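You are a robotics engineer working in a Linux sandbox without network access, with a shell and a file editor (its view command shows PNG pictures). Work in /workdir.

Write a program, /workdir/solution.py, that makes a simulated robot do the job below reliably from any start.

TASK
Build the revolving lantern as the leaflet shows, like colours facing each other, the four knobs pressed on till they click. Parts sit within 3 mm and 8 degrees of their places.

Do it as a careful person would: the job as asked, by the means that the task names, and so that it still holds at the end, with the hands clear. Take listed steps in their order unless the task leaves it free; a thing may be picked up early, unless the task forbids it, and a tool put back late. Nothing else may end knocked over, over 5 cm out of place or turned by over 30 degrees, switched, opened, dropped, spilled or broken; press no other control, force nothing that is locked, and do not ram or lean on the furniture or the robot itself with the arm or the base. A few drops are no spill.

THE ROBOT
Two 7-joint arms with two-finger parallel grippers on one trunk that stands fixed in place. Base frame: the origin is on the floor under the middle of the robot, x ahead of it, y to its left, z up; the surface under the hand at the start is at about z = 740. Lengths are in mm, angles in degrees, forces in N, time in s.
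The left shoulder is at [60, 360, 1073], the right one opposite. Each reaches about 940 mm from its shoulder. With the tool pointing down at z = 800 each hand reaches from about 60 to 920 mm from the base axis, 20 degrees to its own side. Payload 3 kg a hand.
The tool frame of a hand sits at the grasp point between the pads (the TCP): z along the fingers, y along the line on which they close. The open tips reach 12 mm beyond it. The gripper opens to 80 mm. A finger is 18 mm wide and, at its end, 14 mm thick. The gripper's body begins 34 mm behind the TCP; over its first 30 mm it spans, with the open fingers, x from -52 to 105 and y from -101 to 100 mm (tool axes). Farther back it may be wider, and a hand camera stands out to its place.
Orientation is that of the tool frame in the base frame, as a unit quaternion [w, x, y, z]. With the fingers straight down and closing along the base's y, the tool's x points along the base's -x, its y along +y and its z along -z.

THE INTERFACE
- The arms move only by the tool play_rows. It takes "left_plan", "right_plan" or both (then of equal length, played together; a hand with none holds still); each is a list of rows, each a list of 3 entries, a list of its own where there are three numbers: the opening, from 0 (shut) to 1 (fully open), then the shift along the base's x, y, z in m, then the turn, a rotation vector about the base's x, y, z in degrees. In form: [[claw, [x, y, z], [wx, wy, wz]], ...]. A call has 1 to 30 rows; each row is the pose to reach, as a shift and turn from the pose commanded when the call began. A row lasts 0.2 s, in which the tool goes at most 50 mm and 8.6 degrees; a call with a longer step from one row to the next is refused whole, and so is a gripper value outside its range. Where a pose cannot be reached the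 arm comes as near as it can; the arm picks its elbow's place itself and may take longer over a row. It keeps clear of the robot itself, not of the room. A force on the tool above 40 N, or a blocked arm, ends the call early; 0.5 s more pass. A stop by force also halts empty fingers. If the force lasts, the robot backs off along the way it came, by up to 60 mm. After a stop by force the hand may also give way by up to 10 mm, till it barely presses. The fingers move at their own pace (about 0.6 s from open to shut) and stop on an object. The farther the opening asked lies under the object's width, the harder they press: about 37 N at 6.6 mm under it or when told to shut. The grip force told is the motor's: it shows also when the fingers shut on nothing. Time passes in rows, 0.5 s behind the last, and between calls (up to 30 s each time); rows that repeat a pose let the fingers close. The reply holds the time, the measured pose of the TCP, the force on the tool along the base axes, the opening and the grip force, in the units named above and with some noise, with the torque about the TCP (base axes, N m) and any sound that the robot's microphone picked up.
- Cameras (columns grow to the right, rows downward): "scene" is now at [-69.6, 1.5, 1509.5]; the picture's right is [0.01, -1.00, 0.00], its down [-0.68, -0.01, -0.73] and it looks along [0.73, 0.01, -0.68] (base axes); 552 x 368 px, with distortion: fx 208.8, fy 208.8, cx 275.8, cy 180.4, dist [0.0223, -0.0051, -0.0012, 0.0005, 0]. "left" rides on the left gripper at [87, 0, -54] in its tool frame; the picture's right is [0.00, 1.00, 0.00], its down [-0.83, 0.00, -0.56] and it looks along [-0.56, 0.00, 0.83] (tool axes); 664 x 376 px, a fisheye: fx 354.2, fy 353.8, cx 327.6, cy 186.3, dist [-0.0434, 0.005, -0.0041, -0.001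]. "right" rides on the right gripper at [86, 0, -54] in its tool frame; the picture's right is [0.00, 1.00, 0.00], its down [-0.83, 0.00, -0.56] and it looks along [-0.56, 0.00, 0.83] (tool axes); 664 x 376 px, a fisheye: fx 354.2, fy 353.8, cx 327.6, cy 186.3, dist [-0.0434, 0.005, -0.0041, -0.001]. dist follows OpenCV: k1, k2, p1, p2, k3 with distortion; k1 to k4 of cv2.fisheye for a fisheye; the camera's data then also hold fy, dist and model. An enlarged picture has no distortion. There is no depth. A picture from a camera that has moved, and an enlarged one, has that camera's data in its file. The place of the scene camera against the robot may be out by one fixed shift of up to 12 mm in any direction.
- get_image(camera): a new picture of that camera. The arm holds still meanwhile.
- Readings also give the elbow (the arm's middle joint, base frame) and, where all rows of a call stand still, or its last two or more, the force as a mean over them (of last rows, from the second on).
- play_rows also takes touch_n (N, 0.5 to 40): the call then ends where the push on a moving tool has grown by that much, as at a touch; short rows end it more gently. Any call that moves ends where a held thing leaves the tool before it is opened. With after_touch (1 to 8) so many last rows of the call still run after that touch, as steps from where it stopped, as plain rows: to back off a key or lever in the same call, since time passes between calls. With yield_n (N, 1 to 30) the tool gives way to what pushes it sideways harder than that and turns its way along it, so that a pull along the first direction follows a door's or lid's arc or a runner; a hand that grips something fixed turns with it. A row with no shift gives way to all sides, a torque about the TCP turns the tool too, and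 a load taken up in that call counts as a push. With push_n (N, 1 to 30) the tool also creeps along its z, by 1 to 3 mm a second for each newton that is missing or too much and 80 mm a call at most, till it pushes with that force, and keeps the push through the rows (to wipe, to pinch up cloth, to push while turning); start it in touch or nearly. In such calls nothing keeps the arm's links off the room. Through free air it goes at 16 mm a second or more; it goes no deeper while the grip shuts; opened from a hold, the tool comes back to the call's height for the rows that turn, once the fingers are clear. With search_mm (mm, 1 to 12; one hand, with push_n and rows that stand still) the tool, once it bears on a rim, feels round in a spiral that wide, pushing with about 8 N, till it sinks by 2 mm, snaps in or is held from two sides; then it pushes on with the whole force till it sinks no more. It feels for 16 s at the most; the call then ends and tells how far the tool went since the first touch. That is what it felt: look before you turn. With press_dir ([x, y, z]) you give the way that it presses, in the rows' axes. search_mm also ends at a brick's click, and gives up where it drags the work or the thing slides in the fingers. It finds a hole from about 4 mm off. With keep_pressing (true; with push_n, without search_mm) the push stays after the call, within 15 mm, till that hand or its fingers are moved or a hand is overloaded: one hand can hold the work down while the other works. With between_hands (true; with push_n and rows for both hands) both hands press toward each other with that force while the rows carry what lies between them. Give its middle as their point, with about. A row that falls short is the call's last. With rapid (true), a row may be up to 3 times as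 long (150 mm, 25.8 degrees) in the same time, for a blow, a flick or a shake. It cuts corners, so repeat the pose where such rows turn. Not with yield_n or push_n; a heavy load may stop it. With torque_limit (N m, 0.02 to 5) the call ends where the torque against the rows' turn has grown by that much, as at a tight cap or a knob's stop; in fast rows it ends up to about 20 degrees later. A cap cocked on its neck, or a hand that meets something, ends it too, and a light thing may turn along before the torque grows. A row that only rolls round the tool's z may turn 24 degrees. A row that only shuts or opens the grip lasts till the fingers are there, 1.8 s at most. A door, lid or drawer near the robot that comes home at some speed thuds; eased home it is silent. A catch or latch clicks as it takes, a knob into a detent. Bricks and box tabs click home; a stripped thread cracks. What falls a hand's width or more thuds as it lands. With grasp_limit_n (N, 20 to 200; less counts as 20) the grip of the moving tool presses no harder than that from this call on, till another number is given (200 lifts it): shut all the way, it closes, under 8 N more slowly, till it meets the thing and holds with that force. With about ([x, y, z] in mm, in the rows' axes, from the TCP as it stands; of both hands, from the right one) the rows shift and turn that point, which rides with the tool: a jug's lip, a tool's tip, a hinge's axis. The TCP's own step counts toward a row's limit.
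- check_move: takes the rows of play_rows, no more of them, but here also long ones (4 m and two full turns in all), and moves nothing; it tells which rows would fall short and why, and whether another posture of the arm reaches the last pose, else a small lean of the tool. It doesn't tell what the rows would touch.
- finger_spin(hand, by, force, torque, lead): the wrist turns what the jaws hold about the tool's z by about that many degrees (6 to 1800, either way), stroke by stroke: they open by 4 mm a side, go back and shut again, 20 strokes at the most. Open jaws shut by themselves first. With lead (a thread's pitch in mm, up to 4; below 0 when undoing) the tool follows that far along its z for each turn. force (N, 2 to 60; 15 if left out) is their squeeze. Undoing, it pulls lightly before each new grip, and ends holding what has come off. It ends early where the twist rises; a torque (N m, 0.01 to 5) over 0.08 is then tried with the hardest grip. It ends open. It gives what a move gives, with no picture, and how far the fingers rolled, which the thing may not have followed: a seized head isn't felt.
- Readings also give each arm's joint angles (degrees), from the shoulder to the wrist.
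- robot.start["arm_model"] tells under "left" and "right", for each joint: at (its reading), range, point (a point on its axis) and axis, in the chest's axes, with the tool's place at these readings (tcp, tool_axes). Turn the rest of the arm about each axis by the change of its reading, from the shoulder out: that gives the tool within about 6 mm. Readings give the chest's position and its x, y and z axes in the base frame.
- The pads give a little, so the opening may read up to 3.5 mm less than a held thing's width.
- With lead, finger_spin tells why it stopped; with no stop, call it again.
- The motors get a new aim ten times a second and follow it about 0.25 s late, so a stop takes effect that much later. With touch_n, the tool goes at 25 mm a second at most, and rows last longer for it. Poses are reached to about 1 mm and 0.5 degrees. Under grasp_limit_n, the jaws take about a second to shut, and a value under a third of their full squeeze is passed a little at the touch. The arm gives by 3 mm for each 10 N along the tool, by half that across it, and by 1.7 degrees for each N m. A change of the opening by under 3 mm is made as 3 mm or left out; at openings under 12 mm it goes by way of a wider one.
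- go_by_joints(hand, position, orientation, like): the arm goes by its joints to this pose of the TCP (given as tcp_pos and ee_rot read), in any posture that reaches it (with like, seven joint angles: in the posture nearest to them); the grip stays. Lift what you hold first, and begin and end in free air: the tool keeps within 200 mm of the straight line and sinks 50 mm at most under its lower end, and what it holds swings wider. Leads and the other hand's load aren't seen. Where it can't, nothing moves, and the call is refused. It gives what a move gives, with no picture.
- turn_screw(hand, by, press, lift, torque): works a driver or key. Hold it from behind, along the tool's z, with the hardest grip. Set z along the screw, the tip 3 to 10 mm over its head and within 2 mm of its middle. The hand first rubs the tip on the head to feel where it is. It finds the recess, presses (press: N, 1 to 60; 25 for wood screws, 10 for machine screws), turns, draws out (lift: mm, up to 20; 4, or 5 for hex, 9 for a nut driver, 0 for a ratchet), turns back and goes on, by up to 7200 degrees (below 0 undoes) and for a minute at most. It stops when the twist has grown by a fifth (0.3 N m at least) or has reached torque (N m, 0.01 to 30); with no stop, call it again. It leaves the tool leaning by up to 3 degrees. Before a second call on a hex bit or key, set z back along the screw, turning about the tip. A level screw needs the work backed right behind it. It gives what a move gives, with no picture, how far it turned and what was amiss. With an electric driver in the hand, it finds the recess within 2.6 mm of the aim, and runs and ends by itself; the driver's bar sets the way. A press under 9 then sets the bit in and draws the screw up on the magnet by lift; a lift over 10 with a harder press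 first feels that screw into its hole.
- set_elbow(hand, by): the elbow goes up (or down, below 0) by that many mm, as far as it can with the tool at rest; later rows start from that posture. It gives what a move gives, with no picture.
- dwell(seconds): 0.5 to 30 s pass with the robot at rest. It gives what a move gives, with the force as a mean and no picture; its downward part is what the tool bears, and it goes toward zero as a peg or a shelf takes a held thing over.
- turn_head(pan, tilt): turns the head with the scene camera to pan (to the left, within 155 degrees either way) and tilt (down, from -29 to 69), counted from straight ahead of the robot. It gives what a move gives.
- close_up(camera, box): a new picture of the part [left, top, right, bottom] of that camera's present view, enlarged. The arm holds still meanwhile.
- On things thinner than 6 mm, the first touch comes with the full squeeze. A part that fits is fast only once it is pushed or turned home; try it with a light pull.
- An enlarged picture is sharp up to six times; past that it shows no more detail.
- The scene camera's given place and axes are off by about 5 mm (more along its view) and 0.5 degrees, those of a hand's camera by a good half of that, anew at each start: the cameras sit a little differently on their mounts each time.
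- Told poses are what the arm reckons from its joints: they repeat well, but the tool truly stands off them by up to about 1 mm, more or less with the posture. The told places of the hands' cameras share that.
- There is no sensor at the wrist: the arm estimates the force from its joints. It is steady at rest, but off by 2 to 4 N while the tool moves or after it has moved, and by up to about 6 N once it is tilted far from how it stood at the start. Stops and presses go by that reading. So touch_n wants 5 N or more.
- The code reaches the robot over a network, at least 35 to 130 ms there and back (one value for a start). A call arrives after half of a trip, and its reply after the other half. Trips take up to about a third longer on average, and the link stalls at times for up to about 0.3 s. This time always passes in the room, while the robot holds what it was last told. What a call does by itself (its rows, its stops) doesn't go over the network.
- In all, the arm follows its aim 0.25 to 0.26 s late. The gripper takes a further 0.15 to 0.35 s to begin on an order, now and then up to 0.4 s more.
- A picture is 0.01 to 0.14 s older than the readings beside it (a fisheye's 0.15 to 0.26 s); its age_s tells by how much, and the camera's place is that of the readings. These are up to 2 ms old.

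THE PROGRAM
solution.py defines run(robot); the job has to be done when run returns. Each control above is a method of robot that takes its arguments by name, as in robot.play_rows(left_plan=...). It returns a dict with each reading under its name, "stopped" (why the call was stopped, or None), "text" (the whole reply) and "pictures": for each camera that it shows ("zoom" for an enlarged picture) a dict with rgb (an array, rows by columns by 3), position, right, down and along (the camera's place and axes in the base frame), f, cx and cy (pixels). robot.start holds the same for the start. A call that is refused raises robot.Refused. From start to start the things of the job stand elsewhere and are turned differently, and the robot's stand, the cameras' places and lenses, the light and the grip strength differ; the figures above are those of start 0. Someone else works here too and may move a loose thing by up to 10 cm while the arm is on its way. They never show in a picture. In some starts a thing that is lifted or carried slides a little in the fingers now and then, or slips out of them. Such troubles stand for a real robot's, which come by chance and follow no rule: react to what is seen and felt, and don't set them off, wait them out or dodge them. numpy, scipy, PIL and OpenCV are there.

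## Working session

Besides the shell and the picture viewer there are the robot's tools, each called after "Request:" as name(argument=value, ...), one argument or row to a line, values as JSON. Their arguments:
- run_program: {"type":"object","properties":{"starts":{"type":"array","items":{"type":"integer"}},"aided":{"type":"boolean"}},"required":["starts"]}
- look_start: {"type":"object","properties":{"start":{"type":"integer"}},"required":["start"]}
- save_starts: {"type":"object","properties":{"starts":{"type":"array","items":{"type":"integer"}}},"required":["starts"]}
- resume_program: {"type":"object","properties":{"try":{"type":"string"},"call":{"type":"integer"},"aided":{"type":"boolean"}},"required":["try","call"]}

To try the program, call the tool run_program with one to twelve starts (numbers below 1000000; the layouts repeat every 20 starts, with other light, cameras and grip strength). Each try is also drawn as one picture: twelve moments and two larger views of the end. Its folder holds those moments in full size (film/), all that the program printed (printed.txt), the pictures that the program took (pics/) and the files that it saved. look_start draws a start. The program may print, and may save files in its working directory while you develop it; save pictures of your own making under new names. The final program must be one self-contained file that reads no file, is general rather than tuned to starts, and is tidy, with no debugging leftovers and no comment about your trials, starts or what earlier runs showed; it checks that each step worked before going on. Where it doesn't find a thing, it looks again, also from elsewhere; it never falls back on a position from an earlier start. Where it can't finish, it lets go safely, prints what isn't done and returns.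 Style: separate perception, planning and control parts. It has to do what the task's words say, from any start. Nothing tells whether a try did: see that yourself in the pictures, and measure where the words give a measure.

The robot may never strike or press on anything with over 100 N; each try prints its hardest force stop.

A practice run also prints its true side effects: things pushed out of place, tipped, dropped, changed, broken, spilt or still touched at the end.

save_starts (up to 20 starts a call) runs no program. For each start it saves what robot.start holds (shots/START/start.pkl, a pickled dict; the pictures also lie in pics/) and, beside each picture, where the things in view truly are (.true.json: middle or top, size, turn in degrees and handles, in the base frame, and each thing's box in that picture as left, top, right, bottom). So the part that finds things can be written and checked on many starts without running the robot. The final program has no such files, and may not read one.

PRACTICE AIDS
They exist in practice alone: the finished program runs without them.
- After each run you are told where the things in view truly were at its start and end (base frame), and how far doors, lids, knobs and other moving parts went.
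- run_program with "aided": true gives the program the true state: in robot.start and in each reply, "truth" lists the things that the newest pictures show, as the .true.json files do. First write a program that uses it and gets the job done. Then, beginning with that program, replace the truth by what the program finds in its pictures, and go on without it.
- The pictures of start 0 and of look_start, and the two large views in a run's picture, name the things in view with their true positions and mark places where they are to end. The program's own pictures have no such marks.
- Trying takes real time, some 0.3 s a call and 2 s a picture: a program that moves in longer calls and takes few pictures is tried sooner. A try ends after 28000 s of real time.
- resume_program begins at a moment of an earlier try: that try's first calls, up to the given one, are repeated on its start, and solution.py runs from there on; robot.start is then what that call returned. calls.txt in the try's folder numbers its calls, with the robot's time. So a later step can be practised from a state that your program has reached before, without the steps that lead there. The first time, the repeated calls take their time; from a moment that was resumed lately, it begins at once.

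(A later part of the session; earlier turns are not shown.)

```bash
cd /workdir && cat src/b_parts.py
```

```text
# =============================================================================
# The kit: shapes of the parts, and where the leaflet puts them on the base
# =============================================================================

GREEN, RED, WOOD, BRASS, WHITE, STEEL, BLACK, BROWN, YELLOW, DARK = range(10)
MATERIAL_COLOURS = [(0.39, 0.50, 0.43), (0.46, 0.15, 0.14), (0.55, 0.45, 0.26), (0.38, 0.31, 0.10),
                    (0.62, 0.62, 0.60), (0.45, 0.45, 0.45), (0.12, 0.12, 0.12), (0.36, 0.25, 0.15),
                    (0.68, 0.57, 0.18), (0.14, 0.11, 0.09)]

TABLE_Z = 740.0
CORNERS = ((1, 1), (1, -1), (-1, 1), (-1, -1))
BASE_FLOOR = 22.0
ROD_OFFSET, ROD_TOP = 65.0, 167.0
RING_OFFSET, RING_TOP, BOSS_TOP, SOCKET_TOP = 36.0, 29.0, 36.0, 27.0
POST_LENGTH, PANEL_SIZE, TOP_PLATE = 124.0, 116.0, 8.5
POST_RACK_FLOOR, POST_PINS, SPINDLE_CUP = 12.0, (-54, 0, 54, 108), -108
PANEL_RACK_FLOOR, PANEL_SLOTS, PANEL_OVERHANGS = 10.0, (-72, -24, 24, 72), (30, 21, 12)


def ring(outer, inner, top, at, bore):
    """A brass ring on the base; its walls mirror the red floor."""
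    return [lathe([(outer, BASE_FLOOR), (outer, top)], RED, at), lathe([(outer, top), (inner, top)], BRASS, at),
            lathe([(inner, top), (inner, BASE_FLOOR)], bore, at)]


def base_mesh():
    slab = [(0, 3), (87.5, 3), (89.3, 3.8), (90, 5.6), (90, 19.4), (89.3, 21.2), (87.5, 22), (0, 22)]
    pieces = [square_lathe(slab, RED)] + ring(11, 7.7, BOSS_TOP, (0, 0, 0), DARK)
    for side in (1, -1):
        pieces += ring(22, 20, RING_TOP, (0, side * RING_OFFSET, 0), RED)
    for i, j in CORNERS:
        at = (i * ROD_OFFSET, j * ROD_OFFSET, 0)
        wall = [(13.6, BASE_FLOOR), (13.6, SOCKET_TOP), (11.6, SOCKET_TOP), (10.8, SOCKET_TOP - 1), (10.8, BASE_FLOOR)]
        rod = [(3, BASE_FLOOR), (3, ROD_TOP - 1.5), (1.7, ROD_TOP), (0, ROD_TOP)]
        pieces += [square_lathe(wall, RED, at), lathe(rod, STEEL, at, 12)]
    return Mesh(*pieces)


def post_mesh():
    ribs = [block((6.1 * i - 3.9, 6.1 * j - 3.9, 0), (6.1 * i + 3.9, 6.1 * j + 3.9, POST_LENGTH), WOOD)
            for i, j in CORNERS]
    bore = lathe([(0, -0.05), (3.45, -0.05), (3.45, POST_LENGTH + 0.05), (0, POST_LENGTH + 0.05)], DARK, sides=12)
    return Mesh(*ribs, block((-5.5, -5.5, 0), (5.5, 5.5, POST_LENGTH), WOOD), bore)


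def panel_mesh(*colour):
    """A panel, with its coloured field where the colour is given."""
    half = PANEL_SIZE / 2
    return Mesh(block((-half, -1.5, 0), (half, 1.5, PANEL_SIZE), WOOD),
                *[block((-50, -1.55, half - 50), (50, 1.55, half + 50), material) for material in colour])


def top_mesh():
    frame = square_lathe([(52, 0), (77.8, 0), (77.8, TOP_PLATE), (52, TOP_PLATE), (52, 0)], RED)
    legs = [block((-6.8, y - 7.8, TOP_PLATE), (6.8, y + 7.8, 29), RED) for y in (63.6, -63.6)]
    holes = [lathe([(4, TOP_PLATE + 0.05), (0, TOP_PLATE + 0.05)], DARK, (i * ROD_OFFSET, j * ROD_OFFSET, 0), 16)
             for i, j in CORNERS]
    return Mesh(frame, block((-6.8, -71.4, 28.6), (6.8, 71.4, 43.5), RED), *legs, *holes)


def wheel_mesh():
    """The drum, its vanes as a disc of no sure colour, and the hub."""
    return Mesh(lathe([(0, 0), (43.7, 0), (43.7, 38), (41.2, 38)], WHITE, sides=32),
                lathe([(41.2, 38), (41.2, 37), (0, 37)], STEEL, sides=32),
                lathe([(7.1, 37), (7.1, 59), (5, 62), (0, 62)], YELLOW, sides=16))


def post_rack_mesh():
    cup = lathe([(11.5, POST_RACK_FLOOR), (11.5, 22), (8.5, 22), (8.5, POST_RACK_FLOOR)], BROWN, (0, SPINDLE_CUP, 0))
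    pins = [lathe([(3, POST_RACK_FLOOR), (3, 32), (0, 32)], STEEL, (0, y, 0), 8) for y in POST_PINS]
    return Mesh(block((-25, -138, 0), (25, 138, POST_RACK_FLOOR), BROWN), cup, *pins)


def panel_rack_mesh():
    walls = [block((-45, slot + y - 2.5, PANEL_RACK_FLOOR), (45, slot + y + 2.5, 33), BROWN)
             for slot in PANEL_SLOTS for y in (4.7, -4.7)]
    return Mesh(block((-45, -95, 0), (45, 95, PANEL_RACK_FLOOR), BROWN), *walls)


def finger_mesh(width):
    """The fingers in the tool frame, a little oversize, for telling what they hide."""
    pieces = []
    for side in (1, -1):
        for inner, outer, low, high in ((0, 15.5, -7, 12.5), (7, 27, -36, -6)):
            y = sorted([side * (width / 2 + inner), side * (width / 2 + outer)])
            pieces.append(block((-10, y[0], low), (10, y[1], high), BLACK))
    return Mesh(*pieces)


HAND = Mesh(block((-23, -104, -126), (23, 104, -34), BLACK), block((-52, -17, -80), (-19, 17, -42), BLACK),
            block((76, -13, -78), (108, 13, -44), BLACK), block((19, -6, -96), (80, 6, -70), BLACK),
            lathe([(0, -260), (48, -260), (48, -104), (0, -104)], BLACK, sides=12))


@dataclass(eq=False)
class Kind:
    """A sort of part. Its frame stands upright with the origin in the middle of its underside."""
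    name: str
    mesh: Mesh
    period: float = 0.0       # the turn about its axis after which it is the same; 0 for a round part
    width: float = 0.0        # across the jaws
    grips: tuple = ()         # places of the TCP in the part's frame, the best first
    pitches: tuple = ()       # leans of the tool, the best first
    entry: float = 0.0        # how far above its seat it first meets the lantern
    grip_yaw: float = 0.0
    squeeze: float = 200.0
    proud: float = 4.0        # how far above its seat it may stay when it is set in lightly
    stations: tuple = ()      # (height, width) of the places where it is taken when it has fallen over
    rights: float = 0.0       # the lean from which it safely settles upright by itself

    @property
    def height(self):
        return self.mesh.corners[:, 2].max()

    @property
    def span(self):
        """How far it reaches out from its axis."""
        return np.linalg.norm(self.mesh.corners[:, :2], axis=1).max()

    @property
    def stands(self):
        """Whether it can be picked up and stood on the table."""
        return self.width > 4

    @property
    def opening(self):
        return max(self.width + 10, 16)

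    def end_for_end(self, at):
        return at @ pose(self.mesh.centre) @ leaning(180) @ pose(-self.mesh.centre)

    def resting(self, at):
        """The pose moved up or down till the part touches the table."""
        return raised(at, TABLE_Z - moved(at, self.mesh.corners)[:, 2].min())


BASE = Kind("base", base_mesh(), 180, 22, ((0, 0, 37), (0, 0, 38.5)), (0, 8, 15), grip_yaw=90)
LIGHT = Kind("tea light", Mesh(lathe([(0, 0), (18.1, 0), (18.1, 19), (0, 19)], WHITE),
                               lathe([(3, 19), (4.2, 24.3), (1, 33.5), (0, 33.5)], BRASS, sides=12)),
             width=36, grips=((0, 0, 22),), pitches=(4, 8, 0, 15), entry=7, squeeze=25,
             stations=((17, 36), (10, 36)), rights=30)
SPINDLE = Kind("spindle", Mesh(lathe([(0, 0), (7, 0), (7, 29), (0, 29)], BRASS),
                               lathe([(2.2, 29), (2.2, 87), (0.7, 93), (0, 93)], STEEL, sides=12)),
               width=4.4, grips=((0, 0, 80), (0, 0, 86)), pitches=(15, 20, 8, 25, 0, 30, 35, 40, 45), entry=14,
               stations=((62, 4.4), (80, 4.4), (48, 4.4), (18, 14)))
WHEEL = Kind("shadow wheel", wheel_mesh(), width=14, grips=((0, 0, 56),), pitches=(0, 8, 15, 22), entry=15,
             stations=((56, 14),), rights=20)
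POST = Kind("post", post_mesh(), 90, 20, ((0, 0, 117),), (20, 25, 15, 30, 10, 35, 40, 0, 45, -25, -35, -45),
            entry=145, proud=3.0, stations=((100, 20), (116, 20), (80, 20), (62, 20)))
PANEL, RED_PANEL, YELLOW_PANEL = (
    Kind(name, panel_mesh(*colour), 180, 3, ((0, 0, 106), (-20, 0, 106), (-36, 0, 106)),
         (15, 20, 10, 25, 30, 0, 35, -15, -25, 42), entry=119, proud=8.0)
    for name, *colour in (("panel",), ("red panel", RED), ("yellow panel", YELLOW)))
PANELS = (RED_PANEL, YELLOW_PANEL)
TOP = Kind("top", top_mesh(), 180, 13.6, ((0, 0, 39),), (0, 10, 20, 30, -10, -20), entry=21, grip_yaw=90)
KNOB = Kind("knob", Mesh(lathe([(3.4, 0), (8.5, 0), (8.5, 17.2), (4, 23), (0, 23)], BRASS),
                         lathe([(0, 0), (3.4, 0)], DARK)),
            width=17, grips=((0, 0, 18),), pitches=(0, 10, 20, -15, 27, -28), entry=12.5,
            stations=((16, 17), (9, 17)), rights=22)
POST_RACK = Kind("post rack", post_rack_mesh(), 360)
PANEL_RACK = Kind("panel rack", panel_rack_mesh(), 180)
LEAFLET = Kind("leaflet", Mesh(*[block((9.4 * k, -230, 17.6 * k), (9.4 * k + 10, 230, 17.6 * k + 17.6), WHITE)
                                 for k in range(15)]), 360)
LEAFLET_FOOT = Mesh(block((0, -214, 0), (1, 214, 40), WHITE), block((-30, -214, 0), (0, 214, 0.1), GREEN))
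PATTERNED = [kind.mesh for kind in (LEAFLET, WHEEL, PANEL, *PANELS)]

RACK_CONTENTS = {
    POST_RACK: [(SPINDLE, pose((0, SPINDLE_CUP, POST_RACK_FLOOR)))]
    + [(POST, pose((0, y, POST_RACK_FLOOR))) for y in POST_PINS],
    PANEL_RACK: [(PANEL, pose((0, y, PANEL_RACK_FLOOR))) for y in PANEL_SLOTS]}

WHEEL_SEAT, KNOB_STROKE = 67.5, 2.0
SLIDE_ALLOWANCE = 20.0        # how far a part may have slid down in the fingers unnoticed
LIFTS = {SPINDLE: 25, POST: 70, RED_PANEL: 40, YELLOW_PANEL: 40}


def corner_seats(height):
    return [pose((i * ROD_OFFSET, j * ROD_OFFSET, height)) for i, j in CORNERS]


# The leaflet's steps in their order; the base's y runs through its rings.
STEPS = (
    [(LIGHT, pose((0, side * RING_OFFSET, BASE_FLOOR))) for side in (-1, 1)]
    + [(SPINDLE, pose((0, 0, BASE_FLOOR))), (WHEEL, pose((0, 0, WHEEL_SEAT)))]
    + [(POST, seat) for seat in corner_seats(BASE_FLOOR)]
    + [(RED_PANEL, pose((side * ROD_OFFSET, 0, SOCKET_TOP), 90)) for side in (1, -1)]
    + [(YELLOW_PANEL, pose((0, side * ROD_OFFSET, SOCKET_TOP))) for side in (1, -1)]
    + [(TOP, pose((0, 0, BASE_FLOOR + POST_LENGTH)))]
    + [(KNOB, seat) for seat in corner_seats(BASE_FLOOR + POST_LENGTH + TOP_PLATE)])


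def sits_at(kind, at, seat, slack=4.0):
    """Whether a part at `at` is in this seat, as far as its own symmetry lets one tell."""
    local = inverse(seat) @ at
    twist = wrapped(yaw_of(local), kind.period) if kind.period else 0
    return np.linalg.norm(local[:3, 3]) < slack and tilt_of(local) < 6 and abs(twist) < 10


@dataclass(eq=False)
class Thing:
    """A thing, with the pose where it was last known to be."""
    kind: Kind
    at: np.ndarray = field(default_factory=pose)
    lost: bool = False        # it has to be found again among the things that stand on the table
    astray: bool = False      # it may lie anyhow and on anything
    held: bool = False
    rack: object = None       # the rack that it stands in
    misses: int = 0           # how often in a row something went wrong with it
    checked: bool = False     # of a built part: it was seen in its place
    clicked: bool = False

    @property
    def body(self):
        return self.kind.mesh, self.at

    @property
    def fallen(self):
        return bool(tilt_of(self.at) > 8)

    @property
    def perched(self):
        """Whether it stands on something other than the table or its rack."""
        return not self.rack and self.at[2, 3] > TABLE_Z + 1

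    @property
    def top(self):
        return moved(self.at, self.kind.mesh.corners)[:, 2].max()

    def note_miss(self):
        """The part was not got hold of. It may only have been moved along the table, but not twice in a row."""
        self.misses += 1
        self.astray = self.misses > 1 or self.fallen or self.perched


class Bench:
    """What is believed to stand where. The poses of the built parts are kept in the base's frame."""

    def __init__(self):
        self.base, self.built = Thing(BASE), []
        self.fixtures = [Thing(kind) for kind in (POST_RACK, PANEL_RACK, LEAFLET)]
        self.loose = [Thing(kind) for kind in (TOP, WHEEL, LIGHT, LIGHT, KNOB, KNOB, KNOB, KNOB)]
        self.loose += [Thing(kind, at, rack=rack)
                       for rack in self.fixtures for kind, at in RACK_CONTENTS.get(rack.kind, [])]

    def pending(self):
        """The leaflet's steps that are still to do, in their order."""
        return [(kind, seat) for kind, seat in STEPS
                if not any(part.kind is kind and distance(part.at, seat) < 10 for part in self.built)]

    def due(self):
        """The kind of part that comes next, and its free seats."""
        pending = self.pending()
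        return pending[0][0], [seat for kind, seat in pending if kind is pending[0][0]]

    def at_rest(self):
        """The loose parts whose places are known."""
        return [part for part in self.loose if not (part.held or part.astray)]

    def strays(self):
        return [part for part in self.loose if part.astray and not part.held]

    def on_table(self):
        """The things that stand upright on the table by themselves, the large ones first."""
        things = self.fixtures + [part for part in self.at_rest() if not (part.rack or part.fallen or part.perched)]
        return [self.base] + sorted(things, key=lambda thing: (thing.kind is LEAFLET) - thing.kind.mesh.radius)

    def clutter_top(self):
        """How high the loose parts outside the racks reach."""
        return max([part.top for part in self.at_rest() if not part.rack] + [TABLE_Z + KNOB.height])

    def missing(self):
        return [thing for thing in self.on_table() if thing.lost]

    def laden(self, thing):
        """The mesh of a thing together with the parts that stand on it."""
        riders = [part.body for part in self.built] if thing is self.base else [
            (part.kind.mesh, inverse(thing.at) @ part.at) for part in self.at_rest() if part.rack is thing]
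        return joined([(thing.kind.mesh, pose())] + riders) if riders else thing.kind.mesh

    def relocate(self, thing, at):
        for part in self.loose:
            if part.rack is thing:
                part.at = at @ inverse(thing.at) @ part.at
        thing.at, thing.lost = at, False

    def build(self, part, seat, **state):
        self.loose.remove(part)
        self.built.append(Thing(part.kind, seat, **state))

    def niches(self, kind):
        """(pose, holder) for the free seats of the lantern and the places in the racks that suit such a part."""
        seats = [(self.base.at @ seat, self.base) for wanted, seat in self.pending() if wanted is kind]
        return seats + [(rack.at @ slot, rack) for rack in self.fixtures
                        for wanted, slot in RACK_CONTENTS.get(rack.kind, []) if wanted.height == kind.height]

    def settle(self, part, at):
        """Files a stray part that was found at `at`: as built, as racked, or as standing or lying about."""
        kind = part.kind
        if kind in (POST, *PANELS) and at[2, 2] < 0:
            at = kind.end_for_end(at)
        part.at, part.rack, part.astray, part.lost = at, None, False, False
        for niche, holder in self.niches(kind):
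            if holder is self.base and sits_at(kind, at, niche):
                self.build(part, inverse(holder.at) @ niche, checked=True)
                return
            if holder is not self.base and distance(at, niche) < 8 and not part.fallen:
                part.at, part.rack = raised(at, niche[2, 3] - at[2, 3]), holder
                return
        for tilt, rest in ((0, pose(at[:3, 3], yaw_of(at))), (90, lying(at))):
            if abs(tilt_of(at) - tilt) < 300 / (kind.height + 10) and distance(kind.resting(rest), rest) < 3:
                part.at = kind.resting(rest)

    def doubt_wheel(self, stray):
        """A part that has fallen over near the open lantern may have struck the wheel on its way."""
        if stray.fallen and distance(stray.at, self.base.at) < 250 and self.due()[0] is POST:
            for part in self.built:
                part.checked &= part.kind is not WHEEL

    def imagine(self, site=None, gone=(), new=(), built=()):
        """The bench as it would be after some changes."""
        other = copy.copy(self)
        other.base = self.base if site is None else Thing(BASE, site)
        other.loose = [part for part in self.loose if part not in gone] + list(new)
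        other.built = self.built + list(built)
        return other

    def imagine_shift(self, part, shift):
        return self.imagine(gone=[part], new=[Thing(part.kind, shifted(part.at, shift), rack=part.rack)])

    def lantern(self, without=None):
        parts = [part for part in self.built if part is not without]
        return [self.base.body] + [(part.kind.mesh, self.base.at @ part.at) for part in parts]

    def surroundings(self, without=None):
        return [thing.body for thing in self.fixtures + self.at_rest() if thing is not without]

    def bodies(self, without=None):
        return self.lantern(without) + self.surroundings(without)
```

```bash
cd /workdir && sed -n 1,200p src/a_geometry.py
```

```text
import contextlib
import copy
import itertools
from dataclasses import dataclass, field
from functools import partial

import cv2
import numpy as np
from scipy import ndimage, optimize
from scipy.spatial.transform import Rotation

# =============================================================================
# Geometry: poses are 4 x 4 matrices, lengths in mm, angles in degrees
# =============================================================================

UP = np.array([0.0, 0.0, 1.0])


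def turn(vector):
    return Rotation.from_rotvec(vector, degrees=True).as_matrix()


def turn_between(start, end):
    """The rotation vector, in base axes, that takes one pose's axes to the other's."""
    return Rotation.from_matrix(end[:3, :3] @ start[:3, :3].T).as_rotvec(degrees=True)


def pose(position=(0, 0, 0), yaw=0.0, axes=None):
    matrix = np.eye(4)
    matrix[:3, :3] = turn([0, 0, yaw]) if axes is None else axes
    matrix[:3, 3] = position
    return matrix


def inverse(matrix):
    return pose(-matrix[:3, 3] @ matrix[:3, :3], axes=matrix[:3, :3].T)


def moved(matrix, points):
    return np.asarray(points, float) @ matrix[:3, :3].T + matrix[:3, 3]


def shifted(matrix, shift):
    return pose(matrix[:3, 3] + shift, axes=matrix[:3, :3])


def raised(matrix, height):
    return shifted(matrix, height * UP)


def lengthwise(matrix, length):
    return shifted(matrix, length * matrix[:3, 2])


def small_motion(twist):
    return pose(twist[:3], axes=turn(twist[3:]))


def offset_between(start, end):
    return np.r_[end[:3, 3] - start[:3, 3], turn_between(start, end)]


def angle_between(start, end):
    return float(np.linalg.norm(turn_between(start, end)))


def blend(start, end, share):
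    return pose(start[:3, 3] + share * (end[:3, 3] - start[:3, 3]),
                axes=turn(share * turn_between(start, end)) @ start[:3, :3])


def yaw_of(matrix):
    return bearing_of(matrix[:3, 0])


def tilt_of(matrix):
    return np.degrees(np.arccos(np.clip(matrix[2, 2], -1, 1)))


def bearing_of(vector):
    return np.degrees(np.arctan2(vector[1], vector[0]))


def leaning(angle):
    return pose(axes=turn([0, angle, 0]))


def levelled(matrix):
    """The pose rolled about its own z till its y lies level."""
    return pose(matrix[:3, 3], bearing_of(matrix[:3, 2])) @ leaning(tilt_of(matrix))


def lying(matrix):
    """The pose with its z and y level, its z pointing the same way as before."""
    return pose(matrix[:3, 3], bearing_of(matrix[:3, 2])) @ leaning(90)


def wrapped(angle, period=360.0):
    return (angle + period / 2) % period - period / 2


def unit(vectors):
    return vectors / np.maximum(np.linalg.norm(vectors, axis=-1, keepdims=True), 1e-9)


def distance(first, second):
    return float(np.linalg.norm(first[:3, 3] - second[:3, 3]))


def tool_axes(yaw, pitch=0.0):
    """Fingers down, closing level; with pitch they lean toward `yaw`, away from the camera's side."""
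    return turn([0, 0, yaw]) @ turn([0, -pitch, 0]) @ np.diag([-1.0, 1.0, -1.0])


class Mesh:
    """Triangles with a material each, and the edges between them."""

    def __init__(self, *pieces):
        self.pieces = pieces
        corners, triangles, materials = [], [], []
        for rings, material in pieces:
            count, sides = rings.shape[:2]
            index = sum(map(len, corners)) + np.arange(count * sides).reshape(count, sides)
            index = np.where(np.ptp(rings, axis=1).max(1, keepdims=True) < 1e-6, index[:, :1], index)
            after = np.roll(index, -1, axis=1)
            faces = np.concatenate([np.stack([index[:-1], after[:-1], after[1:]], -1),
                                    np.stack([index[:-1], after[1:], index[1:]], -1)]).reshape(-1, 3)
            corners.append(rings.reshape(-1, 3))
            triangles.append(faces)
            materials += [material] * len(faces)
        self.corners = np.concatenate(corners)
        triangles = np.concatenate(triangles)
        a, b, c = self.corners[triangles].transpose(1, 0, 2)
        normals = np.cross(b - a, c - a)
        real = np.linalg.norm(normals, axis=1) > 1e-6
        self.triangles, self.normals = triangles[real], unit(normals[real])
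        self.materials = np.array(materials)[real]
        self.edges, self.edge_faces = self._edges()
        self.centre = (self.corners.min(0) + self.corners.max(0)) / 2
        self.radius = np.linalg.norm(self.corners - self.centre, axis=1).max()

    def _edges(self):
        faces_of = {}
        for face, triangle in enumerate(self.triangles):
            for i, j in itertools.combinations(sorted(triangle), 2):
                faces_of.setdefault((i, j), []).append(face)
        bent = [(edge, (faces[0], faces[-1])) for edge, faces in faces_of.items()
                if len(faces) == 1 or self.normals[faces[0]] @ self.normals[faces[1]] < 0.9999]
        return np.array([edge for edge, _ in bent]), np.array([faces for _, faces in bent])


def joined(bodies):
    """One mesh made of several (mesh, pose)."""
    return Mesh(*[(moved(at, rings), material) for mesh, at in bodies for rings, material in mesh.pieces])


def lathe(profile, material, at=(0, 0, 0), sides=24):
    """A turned piece; the (radius, height) profile runs upward along the outer side."""
    angles = np.arange(sides) * 2 * np.pi / sides
    rings = [np.c_[r * np.cos(angles), r * np.sin(angles), np.full(sides, z)] for r, z in profile]
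    return np.array(rings) + at, material


def square_lathe(profile, material, at=(0, 0, 0)):
    rings = [[(h, -h, z), (h, h, z), (-h, h, z), (-h, -h, z)] for h, z in profile]
    return np.array(rings, float) + at, material


def block(low, high, material):
    low, high = np.array(low, float), np.array(high, float)
    rings, _ = square_lathe([(0, -1), (1, -1), (1, 1), (0, 1)], material)
    return rings * (high - low) / 2 + (high + low) / 2, material
```

```bash
cd /workdir && cat src/i_job.py
```

```text
# =============================================================================
# The job
# =============================================================================

# Where a part catches on the rim, it is tried at these offsets along its own x and y.
PECKS = np.array([(0, 0, 0), (0, 0.7, 0), (0, -0.7, 0), (0.8, 0, 0), (-0.8, 0, 0)])


class Job:
    PATIENCE = 30             # how many steps may go by without any headway

    def __init__(self, robot):
        self.robot, self.bench = robot, Bench()
        self.arms = {side: Arm(robot, side) for side in ("left", "right")}
        self.models = [arm.model for arm in self.arms.values()]
        self.scout = Scout(robot, list(self.arms.values()), self.bench)
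        self.calibrated, self.surveyed = False, False
        self.site = None

    def holder(self):
        return next((arm for arm in self.arms.values() if arm.part), None)

    def free_models(self):
        return [arm.model for arm in self.arms.values() if not arm.part]

    # ---- taking a part and putting it down --------------------------------------

    def close_in(self, arm, part, grasp):
        """Looks at the part from above everything, and again from close by; ends with the fingers round it."""
        kind, relief, mount = part.kind, self.scout.relief(), arm.camera.mount
        middle, headroom = moved(part.at, kind.mesh.centre), part.top + 26 - (part.at @ grasp)[2, 3]
        lookout = lengthwise(raised(part.at @ grasp, headroom), -25 - 0.8 * kind.span)
        if kind in PANELS:
            across = part.at[:3, 1]
            lookout = shifted(lookout, 80 * across * np.sign(across @ (arm.model.shoulder - middle)))
        arm.travel(relief, arm.aloft(relief, in_sight(mount, arm.aloft(relief, lookout), middle)))
        self.scout.locate(arm, part)
        nearer = raised(part.at @ grasp, headroom + 0.8 * kind.span)
        in_view = kind not in PANELS and distance(in_sight(mount, nearer, middle), nearer) < 25
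        if in_view and arm.tool[2, 3] > nearer[2, 3] + 40:
            arm.descend(nearer)
            self.scout.locate(arm, part)
        arm.descend(part.at @ grasp)

    def take_hold(self, plan):
        arm, part, grip = self.arms[plan.side], plan.part, plan.grip
        self.scout.keep_watch(self.scout.other(arm), clear_of=grip.stance.tool)
        arm.withdraw(self.scout.relief())
        part.at, arm.claw = grip.stance.part, grip.opening / 80
        try:
            self.close_in(arm, part, inverse(part.at) @ grip.stance.tool)
            arm.shut(part.kind.squeeze)
            if not arm.feels(grip.widths):
                raise Setback(f"the fingers missed the {part.kind.name}")
        except Setback:
            part.note_miss()
            raise
        part.misses = 0
        return arm

    def pick(self, transfer):
        arm, part = self.take_hold(transfer), transfer.part
        arm.take_load(part, transfer.grip.hold)
        way_out = 30 * UP if part.fallen else LIFTS.get(part.kind, 30) * part.at[:3, 2]
        if arm.glide(shifted(arm.aim, way_out), step=10, rest=0):
            raise Setback(f"the {part.kind.name} did not come up")
        return arm

    def drag(self, plan):
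        """Shifts a part along: pinched between the fingers, or under their shut tips."""
        arm, part = self.take_hold(plan), plan.part
        if plan.grip.opening:
            arm.glide(shifted(arm.aim, plan.shift), step=6)
        else:
            arm.sink(arm.tool[2, 3] - POISE, -POISE, POISE, careful=[(POISE, -POISE)])
            arm.wipe(plan.shift)
        part.at, part.astray = shifted(part.at, plan.shift), part.fallen
        arm.withdraw(self.scout.relief())

    def put_down(self, arm, spot):
        """Carries the held part low and sets it down by touch. If it may not stand, it is looked for afterwards."""
        part, relief, target = arm.part, self.scout.relief(), spot @ inverse(arm.hold)
        unsure = part.fallen or part.misses > 0 or tilt_of(spot) > 8
        self.scout.keep_watch(self.scout.other(arm), clear_of=target)
        relief.cruise = self.bench.clutter_top() + 10 - SLIDE_ALLOWANCE
        arm.travel(relief, arm.aloft(relief, target))
        arm.glide(raised(target, arm.aim[2, 3] - target[2, 3]))
        height = arm.sink(target[2, 3], -5, 2.0, careful=[(10, -5)])
        if height > SLIDE_ALLOWANCE + 5:
            arm.rise(20)
            raise Setback(f"something is in the way of the {part.kind.name}")
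        self.let_go(arm)
        part.at, part.astray, part.misses = spot, unsure or height > 4, 0

    def let_go(self, arm):
        part = arm.drop_load()
        arm.open(arm.opening)
        arm.rise(part.top + 26 - arm.tool[2, 3] + (ROD_TOP - BASE_FLOOR - POST_LENGTH if part.kind is POST else 0))

    def carry(self, transfer):
        self.put_down(self.pick(transfer), transfer.place.part)

    def shift(self, part, plan):
        """Carries out a transfer or a drag that is meant to get this part out into the open."""
        if isinstance(plan, Transfer):
            self.carry(plan)
        elif isinstance(plan, Drag):
            self.drag(plan)
        else:
            part.note_miss()
            raise Setback(f"the {part.kind.name} cannot be stood on a free spot")

    def recover(self, part):
        """One step toward having a fallen or hemmed-in part stand in the open."""
        models, bench = self.models, self.bench
        plan = plan_recovery(models, bench, part) or plan_clearing(models, bench, part)
        if not plan and (room := plan_room(models, bench, part)):
            self.move_base(*room)
            self.site = bench.base.at
        else:
            self.shift(part, plan or (part.fallen and plan_drag_out(models, bench, part)))

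    # ---- bringing the base within reach ------------------------------------------

    def base_is_at(self, site):
        base = self.bench.base.at
        return site is not None and distance(base, site) < 12 and angle_between(base, site) < 5

    def draw_base_near(self):
        """One step toward having the base where both arms reach all round it."""
        site, in_way = plan_site(self.models, self.bench)
        if not self.base_is_at(site):
            self.move_base(site, in_way)
        if self.base_is_at(site):
            self.site = self.bench.base.at

    def move_base(self, site, in_way):
        """Sets one thing aside that is in the base's way, or else slides the base."""
        if in_way:
            swept = swept_by_base(self.bench.base.at, site)
            self.shift(in_way[0], plan_recovery(self.free_models(), self.bench, in_way[0], [swept]))
        else:
            self.slide_base(site)

    def slide_base(self, site):
        base, relief = self.bench.base, self.scout.relief()
        plan = plan_slide(self.free_models(), self.bench, site)
        if not plan:
            raise Setback("the base is out of reach")
        arm, grasp, width = self.arms[plan[0]], *plan[1:]
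        self.scout.keep_watch(self.scout.other(arm), clear_of=site @ grasp)
        arm.withdraw(relief)
        arm.claw = (width + 10) / 80
        arm.travel(relief, arm.aloft(relief, raised(base.at @ grasp, 40)))
        self.scout.lantern_views(arm, base.body)
        arm.descend(base.at @ grasp)
        arm.shut()
        if arm.feels(jaw_readings(width)):
            arm.glide(shifted(arm.aim, (site @ grasp - base.at @ grasp)[:3, 3]), step=6)
            base.at = shifted(site, (arm.tool - site @ grasp)[:3, 3] * (1, 1, 0))
        arm.open(arm.opening)
        arm.glide(arm.aloft(relief, raised(arm.aim, 40)), rest=2)
        self.scout.lantern_views(arm, base.body)

    # ---- building ---------------------------------------------------------------

    def line_up(self, arm, seat, height):
        """Brings the held part to `height` above its seat, by what the cameras show."""
        for _ in range(3):
            self.scout.measure_hold(arm)
            target = raised(self.bench.base.at @ seat @ inverse(arm.hold), height)
            if distance(target, arm.tool) < 3 and angle_between(target, arm.tool) < 2:
                break
            arm.glide(target, rest=2)

    def feel_in(self, arm, seat, pecks):
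        """Lowers the held part into its seat and tells whether it got there."""
        kind, hold = arm.part.kind, arm.hold
        careful = [(kind.entry + 4, kind.entry - 5), (8, -6)]
        for offset in pecks:
            seated = self.bench.base.at @ seat @ pose(offset) @ inverse(hold)
            arm.glide(raised(seated, arm.aim[2, 3] - seated[2, 3]), rest=2)
            height = arm.sink(seated[2, 3], kind.entry - 5, kind.proud, careful)
            if kind in PANELS:
                self.scout.measure_hold(arm)
                if angle_between(hold, arm.hold) > 1.5 or distance(hold, arm.hold) > 3:
                    return False
            if height < kind.entry - 3.5:
                return arm.sink(seated[2, 3], -6, kind.proud, careful) < kind.proud
            arm.rise(kind.entry + 4 - height, step=10)
        return False

    def insert(self, arm, seat):
        kind, relief = arm.part.kind, self.scout.relief()

        def seated():
            return self.bench.base.at @ seat @ inverse(arm.hold)

        hover = kind.entry + 9
        hover += max(relief.lift(moved(raised(self.bench.base.at @ seat, hover), mesh_skin(kind.mesh)), 4.5), 0)
        arm.travel(relief, arm.aloft(relief, raised(seated(), hover + SLIDE_ALLOWANCE)))
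        self.scout.keep_watch(self.scout.other(arm))
        self.scout.measure_hold(arm)
        arm.descend(raised(seated(), hover))
        for widening in (1.0, 2.2, 1.5):
            self.line_up(arm, seat, hover)
            if self.feel_in(arm, seat, widening * PECKS):
                return
            arm.rise(seated()[2, 3] + hover - arm.aim[2, 3])
        raise Setback(f"the {kind.name} would not go in")

    def go_on_with(self, arm):
        """Builds the held part in; if it is not due, or will not go in as it is held, it is put down."""
        part, clicks = arm.part, arm.clicks
        seat = plan_seat(arm.model, self.bench, part.kind, arm.hold)
        if seat is not None and (part.misses < 2 or not part.kind.stands):
            part.misses += 1
            self.insert(arm, seat)
            self.bench.build(part, seat, clicked=arm.clicks > clicks)
            self.let_go(arm)
            self.check(arm, self.bench.built[-1])
        elif not part.kind.stands and not self.base_is_at(self.site):
            self.draw_base_near()
        else:
            self.put_down(arm, plan_release(arm.model, self.bench, part, arm.hold))

    def add_part(self):
        """Takes a part of the kind that is due; where no grasp leads to a seat, it is first stood up elsewhere."""
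        kind, _ = self.bench.due()
        if transfer := plan_step(self.models, self.bench):
            self.go_on_with(self.pick(transfer))
        elif transfer := plan_relay(self.models, self.bench):
            self.carry(transfer)
        elif drag := plan_draw_panel(self.models, self.bench):
            self.drag(drag)
        elif awkward := awkward_parts(self.models, self.bench, kind):
            self.recover(min(awkward, key=lambda part: part.misses))
        else:
            self.site = None
            raise Setback(f"no grasp serves for the {kind.name}")

    def press_on(self, knob):
        """Presses on the knob's tip with shut fingers till it clicks, or is found to be home already."""
        base, relief = self.bench.base, self.scout.relief()
        plan = plan_press(self.models, relief, base.at @ knob.at)
        if not plan:
            raise Setback("a knob is out of reach")
        arm, touch = self.arms[plan[0]], inverse(base.at) @ plan[1]
        self.scout.keep_watch(self.scout.other(arm))
        arm.travel(relief, raised(base.at @ touch, 25))
        arm.shut()
        self.scout.lantern_views(arm, base.body)
        arm.descend(raised(base.at @ touch, 8))
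        clicks, home = arm.clicks, (base.at @ touch)[2, 3]
        before = arm.sink(home, -6, 4.0, careful=[(8, -6)])
        for force in (20, 30, 30):
            if arm.clicks == clicks and before > -4:
                arm.press(force)
        arm.press(2)
        after, knob.misses, knob.checked = arm.tool[2, 3] - home, knob.misses + 1, False
        gave_way = before - after > 0.7 * KNOB_STROKE
        knob.clicked = arm.clicks > clicks or (abs(after) < 2.5 and (gave_way or knob.misses > 1))
        arm.rise(25)
        self.check(arm, knob)

    def check(self, arm, part):
        """Looks at a built part; if it is not seen in its place, it counts as astray."""
        part.checked = self.scout.is_seated(arm, part)
        if not part.checked:
            self.bench.built.remove(part)
            self.bench.loose.append(Thing(part.kind, self.bench.base.at @ part.at, astray=True))

    # ---- choosing what to do next -----------------------------------------------

    def next_step(self):
        bench, scout = self.bench, self.scout
        strays = bench.strays()
        unchecked = [part for part in bench.built if not part.checked]
        if not self.surveyed:
            scout.look_round()
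            self.surveyed = True
        elif not self.calibrated:
            scout.calibrate()
            self.calibrated, self.surveyed = True, False
        elif strays:
            scout.hunt(strays[0])
            bench.doubt_wheel(strays[0])
        elif any(part.kind is PANEL for part in bench.loose):
            scout.sort_panels(self.arms["right"])
        elif self.holder():
            self.go_on_with(self.holder())
        elif unchecked:
            for arm in self.arms.values():
                scout.keep_watch(arm)
            self.check(self.arms["left"], unchecked[0])
        elif not self.base_is_at(self.site):
            self.draw_base_near()
        elif self.unpressed():
            self.press_on(self.unpressed()[0])
        else:
            self.add_part()

    def unpressed(self):
        return [part for part in self.bench.built if part.kind is KNOB and not part.clicked]

    def left_to_do(self):
        return ([f"put in a {kind.name}" for kind, _ in self.bench.pending()]
                + [f"check a {part.kind.name}" for part in self.bench.built if not part.checked]
                + ["press a knob home" for _ in self.unpressed()])

    def attempt(self, step):
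        """Runs a step; after a setback, or when a part has gone astray, nothing is taken to be where it was."""
        strays = self.bench.strays()
        try:
            step()
            self.surveyed &= set(self.bench.strays()) <= set(strays)
        except (Setback, self.robot.Refused) as setback:
            print("Setback:", setback)
            self.surveyed = False

    def wind_up(self):
        """Leaves the hands empty and clear of the table, and tells what is not done."""
        for _ in range(3):
            if arm := self.holder():
                self.attempt(lambda: self.put_down(arm, plan_release(arm.model, self.bench, arm.part, arm.hold)))
        self.attempt(self.scout.park)
        print("Not done: " + "; ".join(self.left_to_do()) if self.left_to_do() else "The lantern is built.")

    def carry_out(self):
        fewest, idle = np.inf, 0
        while self.left_to_do() and idle < self.PATIENCE:
            self.attempt(self.next_step)
            left = len(self.left_to_do()) + len(self.bench.pending())
            fewest, idle = min(fewest, left), 0 if left < fewest else idle + 1
        self.wind_up()


def run(robot):
    Job(robot).carry_out()
```

```bash
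cd /workdir && grep -n "end_for_end" src/*.py && cat /tmp/ed.py 2>/dev/null; cat src/h_scout.py
```

```text
src/b_parts.py:131:    def end_for_end(self, at):
src/b_parts.py:302:            at = kind.end_for_end(at)
src/d_survey.py:271:                   for start in (guess, kind.end_for_end(guess))]
src/f_planning.py:220:    ends = [part.at, kind.end_for_end(part.at)] if kind is POST else [part.at]
def sub(f,a,b):
    f='/workdir/src/'+[x for x in __import__('os').listdir('/workdir/src') if x.startswith(f+'_')][0]
    t=open(f).read(); assert t.count(a)==1,(f,t.count(a),a); open(f,'w').write(t.replace(a,b))
def between(f,a,z,b):
    f='/workdir/src/'+[x for x in __import__('os').listdir('/workdir/src') if x.startswith(f+'_')][0]
    t=open(f).read(); assert t.count(a)==1,(f,t.count(a),a); i=t.index(a); k=t.index(z,i+1); open(f,'w').write(t[:i]+b+t[k:])


# =============================================================================
# Control: taking the cameras about, so that the belief about the bench stays true
# =============================================================================

PARKS = {"left": pose((430, 540, 1080), axes=tool_axes(0)), "right": pose((430, -520, 1080), axes=tool_axes(0))}
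WATCH_HEADINGS = {"left": -55.0, "right": 55.0}
SEARCH_SPOTS = [np.array((x, y, TABLE_Z)) for y in (0, 250, -250, 500, -480) for x in (630, 870)]


class Scout:
    def __init__(self, robot, arms, bench):
        self.arms, self.bench = arms, bench
        self.head = HeadCamera(robot)

    def other(self, arm):
        return next(other for other in self.arms if other is not arm)

    def relief(self, without=None):
        return Relief(self.bench.bodies(without))

    def look(self, arm, *bodies):
        view = arm.camera.view(arm.tool, np.concatenate([moved(at, mesh.corners) for mesh, at in bodies]))
        view.blinds = arm.blinds(own=True) + self.other(arm).blinds(own=False)
        return view

    def park(self, *arms):
        for arm in arms or self.arms:
            if distance(arm.tool, PARKS[arm.side]) > 10:
                arm.withdraw(self.relief())
                arm.travel(self.relief(), PARKS[arm.side], rest=0)

    def free_view(self, arm, target, options):
        """The tool pose for the first free one of these (reach, heading, pitch) round the target, or None."""
        tools = [viewpoint(arm.camera.mount, target, *option) for option in options]
        return first_free(arm.model, self.relief(), tools)

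    def go_to(self, arm, tool):
        if distance(tool, arm.tool) > 25 or angle_between(tool, arm.tool) > 5:
            arm.withdraw(self.relief())
            arm.claw = 1.0
            arm.travel(self.relief(), tool)

    def go_to_view(self, arm, target, options):
        tool = self.free_view(arm, target, options)
        if tool is not None:
            self.go_to(arm, tool)
        return tool is not None

    def keep_watch(self, arm, clear_of=None):
        """Posts an idle hand where its camera overlooks the lantern cornerwise, if that is out of the way."""
        base, wanted = self.bench.base.at, WATCH_HEADINGS[arm.side]
        off_corner = wrapped(wanted - yaw_of(base) - 45, 90)
        options = [(reach, heading, pitch, 58 - pitch)
                   for heading in (wanted - off_corner + np.clip(off_corner, -13, 13), wanted)
                   for reach in (440, 400, 480) for pitch in (32, 24, 40)]
        tool = None if arm.part else self.free_view(arm, base[:3, 3] + 110 * UP, options)
        if tool is None or (clear_of is not None and np.linalg.norm((tool - clear_of)[:2, 3]) < 290):
            self.park(arm)
        else:
            self.go_to(arm, tool)

    def nearer_arm(self, spot):
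        return min(self.arms, key=lambda arm: np.linalg.norm(arm.model.shoulder - spot) + 1000 * bool(arm.part))

    # ---- the whole table --------------------------------------------------------

    def look_round(self):
        """Finds everything anew: from the head, and with a hand's camera what the head does not see."""
        bench = self.bench
        self.park()
        for thing in bench.on_table():
            thing.lost = True
        find_lost(self.head.views(), bench)
        for thing in bench.fixtures:
            if thing.at[:2, 3].any() and bench.laden(thing) is thing.kind.mesh:
                thing.lost = False
        last_seen = [thing.at[:3, 3] for thing in bench.missing() if thing.at[0, 3] > SEARCH_LOW[0]]
        for spot in last_seen + SEARCH_SPOTS:
            if bench.missing():
                self.search_about(self.nearer_arm(spot), spot)
        for part in bench.missing():
            part.astray = part in bench.loose
        if bench.missing():
            raise Setback("not found: " + ", ".join(thing.kind.name for thing in bench.missing()))

    def search_about(self, arm, spot):
        self.park(self.other(arm))
        bearing = arm.model.bearing(pose(spot))
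        if self.go_to_view(arm, spot, [(reach, bearing, pitch, 30) for pitch in (-10, 5, 20) for reach in (450, 400)]):
            view = arm.camera.view(arm.tool, spot[None], border=230)
            view.blinds = arm.blinds(own=True)
            find_lost([view], self.bench)

    def views_round(self, arm, spot, reach, border, part):
        """Pictures of a place from three sides, if possible from where nothing hides it."""
        bearing, relief, views = arm.model.bearing(pose(spot)), self.relief(without=part), []

        def hidden(option):
            eye = (viewpoint(arm.camera.mount, spot, *option) @ arm.camera.mount)[:3, 3]
            return relief.lift(spot + np.outer(np.arange(25, 250, 4.0), unit(eye - spot)), 1.5) > 0

        for swings, pitches in (((-60, -35, -85), (5, -10, 20)), ((0, 20, -20), (-15, -28, 0, 15)),
                                ((60, 35, 85), (5, -10, 20))):
            options = [(reach + more, bearing + swing, pitch, 30)
                       for more in (0, 50, 110) for swing in swings for pitch in pitches]
            if self.go_to_view(arm, spot, sorted(options, key=hidden)):
                views.append(arm.camera.view(arm.tool, spot[None], border))
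                views[-1].blinds = arm.blinds(own=True)
        return views

    def hunt(self, part):
        """Finds a stray part, however it lies: first from afar, then from close by.

        A doubtful find is only accepted when a search of the whole table has brought no better one.
        """
        mesh, last = part.kind.mesh, np.r_[part.at[:2, 3], TABLE_Z]
        best, most = part.at, 0.0
        for spot in [last] * int(last[0] > 400) + sorted(SEARCH_SPOTS, key=lambda spot: np.linalg.norm(spot - last)):
            arm = self.nearer_arm(spot)
            self.park(self.other(arm))
            views = self.views_round(arm, spot, 420, 200, part)
            at, merit = Hunt(views, self.bench, part).about(spot) if views else (None, 0)
            if merit > 0.5:
                part.at, part.astray = at, False
                close = self.views_round(arm, moved(at, mesh.centre), 210 + mesh.radius, 30 + mesh.radius, part)
                at, merit = Hunt(close or views, self.bench, part).near(at)
                afloat = self.relief(without=part).lift(moved(at, mesh_skin(mesh)), 4.5) < -6
                merit *= 1.0 if close and not afloat else 0.7
                best, most = (at, merit) if merit > most else (best, most)
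                part.at, part.astray = best, True
            if most > Hunt.CONVINCING:
                break
        if most < 0.6:
            raise Setback(f"the {part.kind.name} is not to be found")
        self.bench.settle(part, best)

    def calibrate(self):
        """Measures how the three cameras truly sit, by looking at the bare base."""
        for arm in self.arms:
            self.calibrate_hand(arm)
            self.keep_watch(arm)
        self.track_lantern([self.look(arm, self.bench.base.body) for arm in self.arms])
        if not self.head.calibrate(self.bench.base.at):
            raise Setback("the head's camera does not see the base")

    def calibrate_hand(self, arm):
        base, views, fits = self.bench.base, [], []
        inward = 1 if arm.side == "right" else -1
        for reach, swing, pitch in ((400, 75, 0), (330, 20, 0), (400, -35, 0), (430, 20, 28)):
            bearing = arm.model.bearing(base.at)
            self.go_to_view(arm, base.at[:3, 3] + 45 * UP, [
                (reach + more, bearing + inward * swing * share, pitch + lean)
                for share in (1, 0.8, 0.5) for lean in (0, 12, 24) for more in (0, 50)])
            view = self.look(arm, base.body, (BASE.mesh, base.at @ pose(yaw=45)))
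            if not views:
                found = Chart([view]).find(BASE.mesh, (*base.at[:2, 3] - 60, -90), (*base.at[:2, 3] + 60, 90))
                base.at = base.at if found is None else found
            views.append(view)
            fits.append(fit_pose([view], BASE.mesh, base.at, (5, 5, 4, 0.5, 0.5, 0.8), None, self.bench.surroundings()))
            if fits[-1].support < 0.5:
                raise Setback("the base is not where it stood")
        found = arm.camera.calibrate(views, fits)
        if found is None:
            raise Setback("the views of the base do not agree")
        base.at = found

    def sort_panels(self, arm):
        """Looks at the panels' faces at a slant and tells the two red ones from the two yellow ones."""
        panels = [part for part in self.bench.loose if part.kind is PANEL]
        rack = panels[0].rack
        for swings in ((50, 40, -40), (-35, 25), (70, 30)):
            self.go_to_view(arm, rack.at[:3, 3] + 80 * UP, [(reach, yaw_of(rack.at) + swing, pitch) for swing in swings
                                                            for pitch in (5, 18) for reach in (330, 400)])
            view = self.look(arm, *[panel.body for panel in panels])
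            for panel in panels:
                panel.at = fit_pose([view], PANEL.mesh, panel.at, (3, 3, 0.1, 2, 0.1, 1.5), frame=panel.at,
                                    others=self.bench.bodies(panel)).at
            shares, counts = np.array([redness(view, self.bench, panel) for panel in panels]).T
            order = np.argsort(shares)
            if counts.min() >= 15 and shares[order[2]] - shares[order[1]] > 0.25:
                for rank, index in enumerate(order):
                    panels[index].kind = RED_PANEL if rank >= 2 else YELLOW_PANEL
                return
        raise Setback("the panels' colours could not be told")

    # ---- close measurements -----------------------------------------------------

    def track_lantern(self, views):
        """Updates where the lantern stands, and lays the views true to it."""
        believed = self.bench.base.at
        for spread in (2.0, 8.0):
            fit = fit_lantern(views, self.bench, (spread, spread, 0, 0, 0, spread / 2))
            self.bench.base.at = pose((*fit.at[:2, 3], TABLE_Z), yaw_of(fit.at))
            if max([anchor(view, self.bench) for view in views]) > 0.45:
                return
            self.bench.base.at = believed
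        raise Setback("the lantern is not where it stood")

    def locate(self, arm, part):
        """Measures with the hand's own camera just where a loose part stands."""
        fit = fit_loose(self.look(arm, part.body), self.bench, part)
        if fit.support < 0.4 and fit.shading < 0.8:
            raise Setback(f"the {part.kind.name} is not where it stood")
        part.at = fit.at

    def lantern_views(self, arm, body):
        """Pictures of the lantern and of one more body from both hands, laid true to the lantern."""
        lookers = [arm] if self.other(arm).part else [self.other(arm), arm]
        views = [self.look(looker, body, self.bench.base.body) for looker in lookers]
        self.track_lantern(views)
        return views

    def measure_hold(self, arm):
        """Measures how the part sits in the fingers above the lantern."""
        kind, held = arm.part.kind, arm.tool @ arm.hold
        views = self.lantern_views(arm, (kind.mesh, held))
        for view in views:
            view.blinds = [(mesh, at) for mesh, at in view.blinds if mesh is not kind.mesh]
        fit = fit_held(views, self.bench, kind, arm.tool, held)
        if fit.support < 0.45:
            raise Setback(f"the {kind.name} does not sit in the fingers as it should")
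        arm.hold = inverse(arm.tool) @ fit.at

    def is_seated(self, arm, part):
        """Whether a built part is seen to sit where it should."""
        views = self.lantern_views(arm, (part.kind.mesh, self.bench.base.at @ part.at))
        at = self.bench.base.at @ part.at
        for play in (0.5, 1.5):
            spread = play * np.array([1, 1, 1, 1, 1, 1 if part.kind.period else 0])
            fit = fit_pose(views, part.kind.mesh, at, spread, at, self.bench.bodies(part))
            if fit.support > 0.35 and sits_at(part.kind, fit.at, at, slack=3.0):
                if part.kind is TOP:
                    part.at = inverse(self.bench.base.at) @ fit.at
                return True
        return False
```

```bash
cd /workdir && grep -n "clicks" src/*.py && sed -n 262,275p src/d_survey.py && sed -n 212,226p src/f_planning.py && cat build.sh
```

```text
src/g_control.py:30:        self.claw, self.clicks = 1.0, 0
src/g_control.py:40:        self.clicks += any(line.startswith("heard") and ("snap" in line or "click" in line)
src/i_job.py:216:        part, clicks = arm.part, arm.clicks
src/i_job.py:221:            self.bench.build(part, seat, clicked=arm.clicks > clicks)
src/i_job.py:245:        """Presses on the knob's tip with shut fingers till it clicks, or is found to be home already."""
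src/i_job.py:256:        clicks, home = arm.clicks, (base.at @ touch)[2, 3]
src/i_job.py:259:            if arm.clicks == clicks and before > -4:
src/i_job.py:264:        knob.clicked = arm.clicks > clicks or (abs(after) < 2.5 and (gave_way or knob.misses > 1))
                          for yaw in range(0, 360, 5)])
        self._blur(1.5)
        scores = self._scores(np.array([moved(at, self.kind.mesh.centre) for at in rests]), rests[:, :3, :3])
        return [rests[18 * quarter + best] for quarter, best in enumerate(scores.reshape(4, 18).argmax(1))]

    def near(self, guess):
        """The best of the ways in which the part could lie just about there, and its merit."""
        kind, centre = self.kind, self.kind.mesh.centre
        guesses = [self._climb(moved(start, [centre]), start[None, :3, :3], ((3, 30), (2, 20), (1, 10)))
                   for start in (guess, kind.end_for_end(guess))]
        middle, squat = moved(guesses[0], centre), kind.height < 3 * kind.span
        yaws = np.arange(0, 360, 30) if squat else [bearing_of(at[:3, 2]) for at in guesses]
        rests = [pose(middle, yaw) @ leaning(90) for yaw in yaws]
        rests += [pose(middle, yaw_of(guess) + yaw) for yaw in ((0, 30, 60) if kind is POST else (0,))]
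    skin = moved(inverse(hold), HAND_SKIN)
    return not any(np.all((skin > rings.min((0, 1)) - 3) & (skin < rings.max((0, 1)) + 3), axis=1).any()
                   for rings, _ in kind.mesh.pieces)


def crosswise_grips(model, relief, part, pitches, skews=(0,), asides=(0,)):
    """Grips across a fallen part, in another order after each miss. Jaws that come askew turn it square."""
    kind = part.kind
    ends = [part.at, kind.end_for_end(part.at)] if kind is POST else [part.at]
    roll = np.radians(wrapped(yaw_of(inverse(levelled(part.at)) @ part.at), kind.period)) if kind.period else 0
    for aside, skew, (height, width), pitch, at, facing in itertools.product(
            asides, skews, kind.stations, np.roll(pitches, -part.misses), ends, (0, 180)):
        point, slant = moved(at, (0, 0, height)), np.radians(min(abs(skew), 80))
        across = width * (np.cos(roll) + abs(np.sin(roll))) / np.cos(slant) + 19 * np.tan(slant)
        opening = max(min(across, 2 * kind.mesh.radius) + 12, 18)
#!/bin/bash
# ./build.sh [final | extra dev files...]
cd /workdir
if [ "$1" = final ]; then cat src/[a-z]_*.py > solution.py; else cat src/[a-z]_*.py "$@" dev/trace.py > solution.py; fi
python3 -m py_compile solution.py && wc -l solution.py
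```

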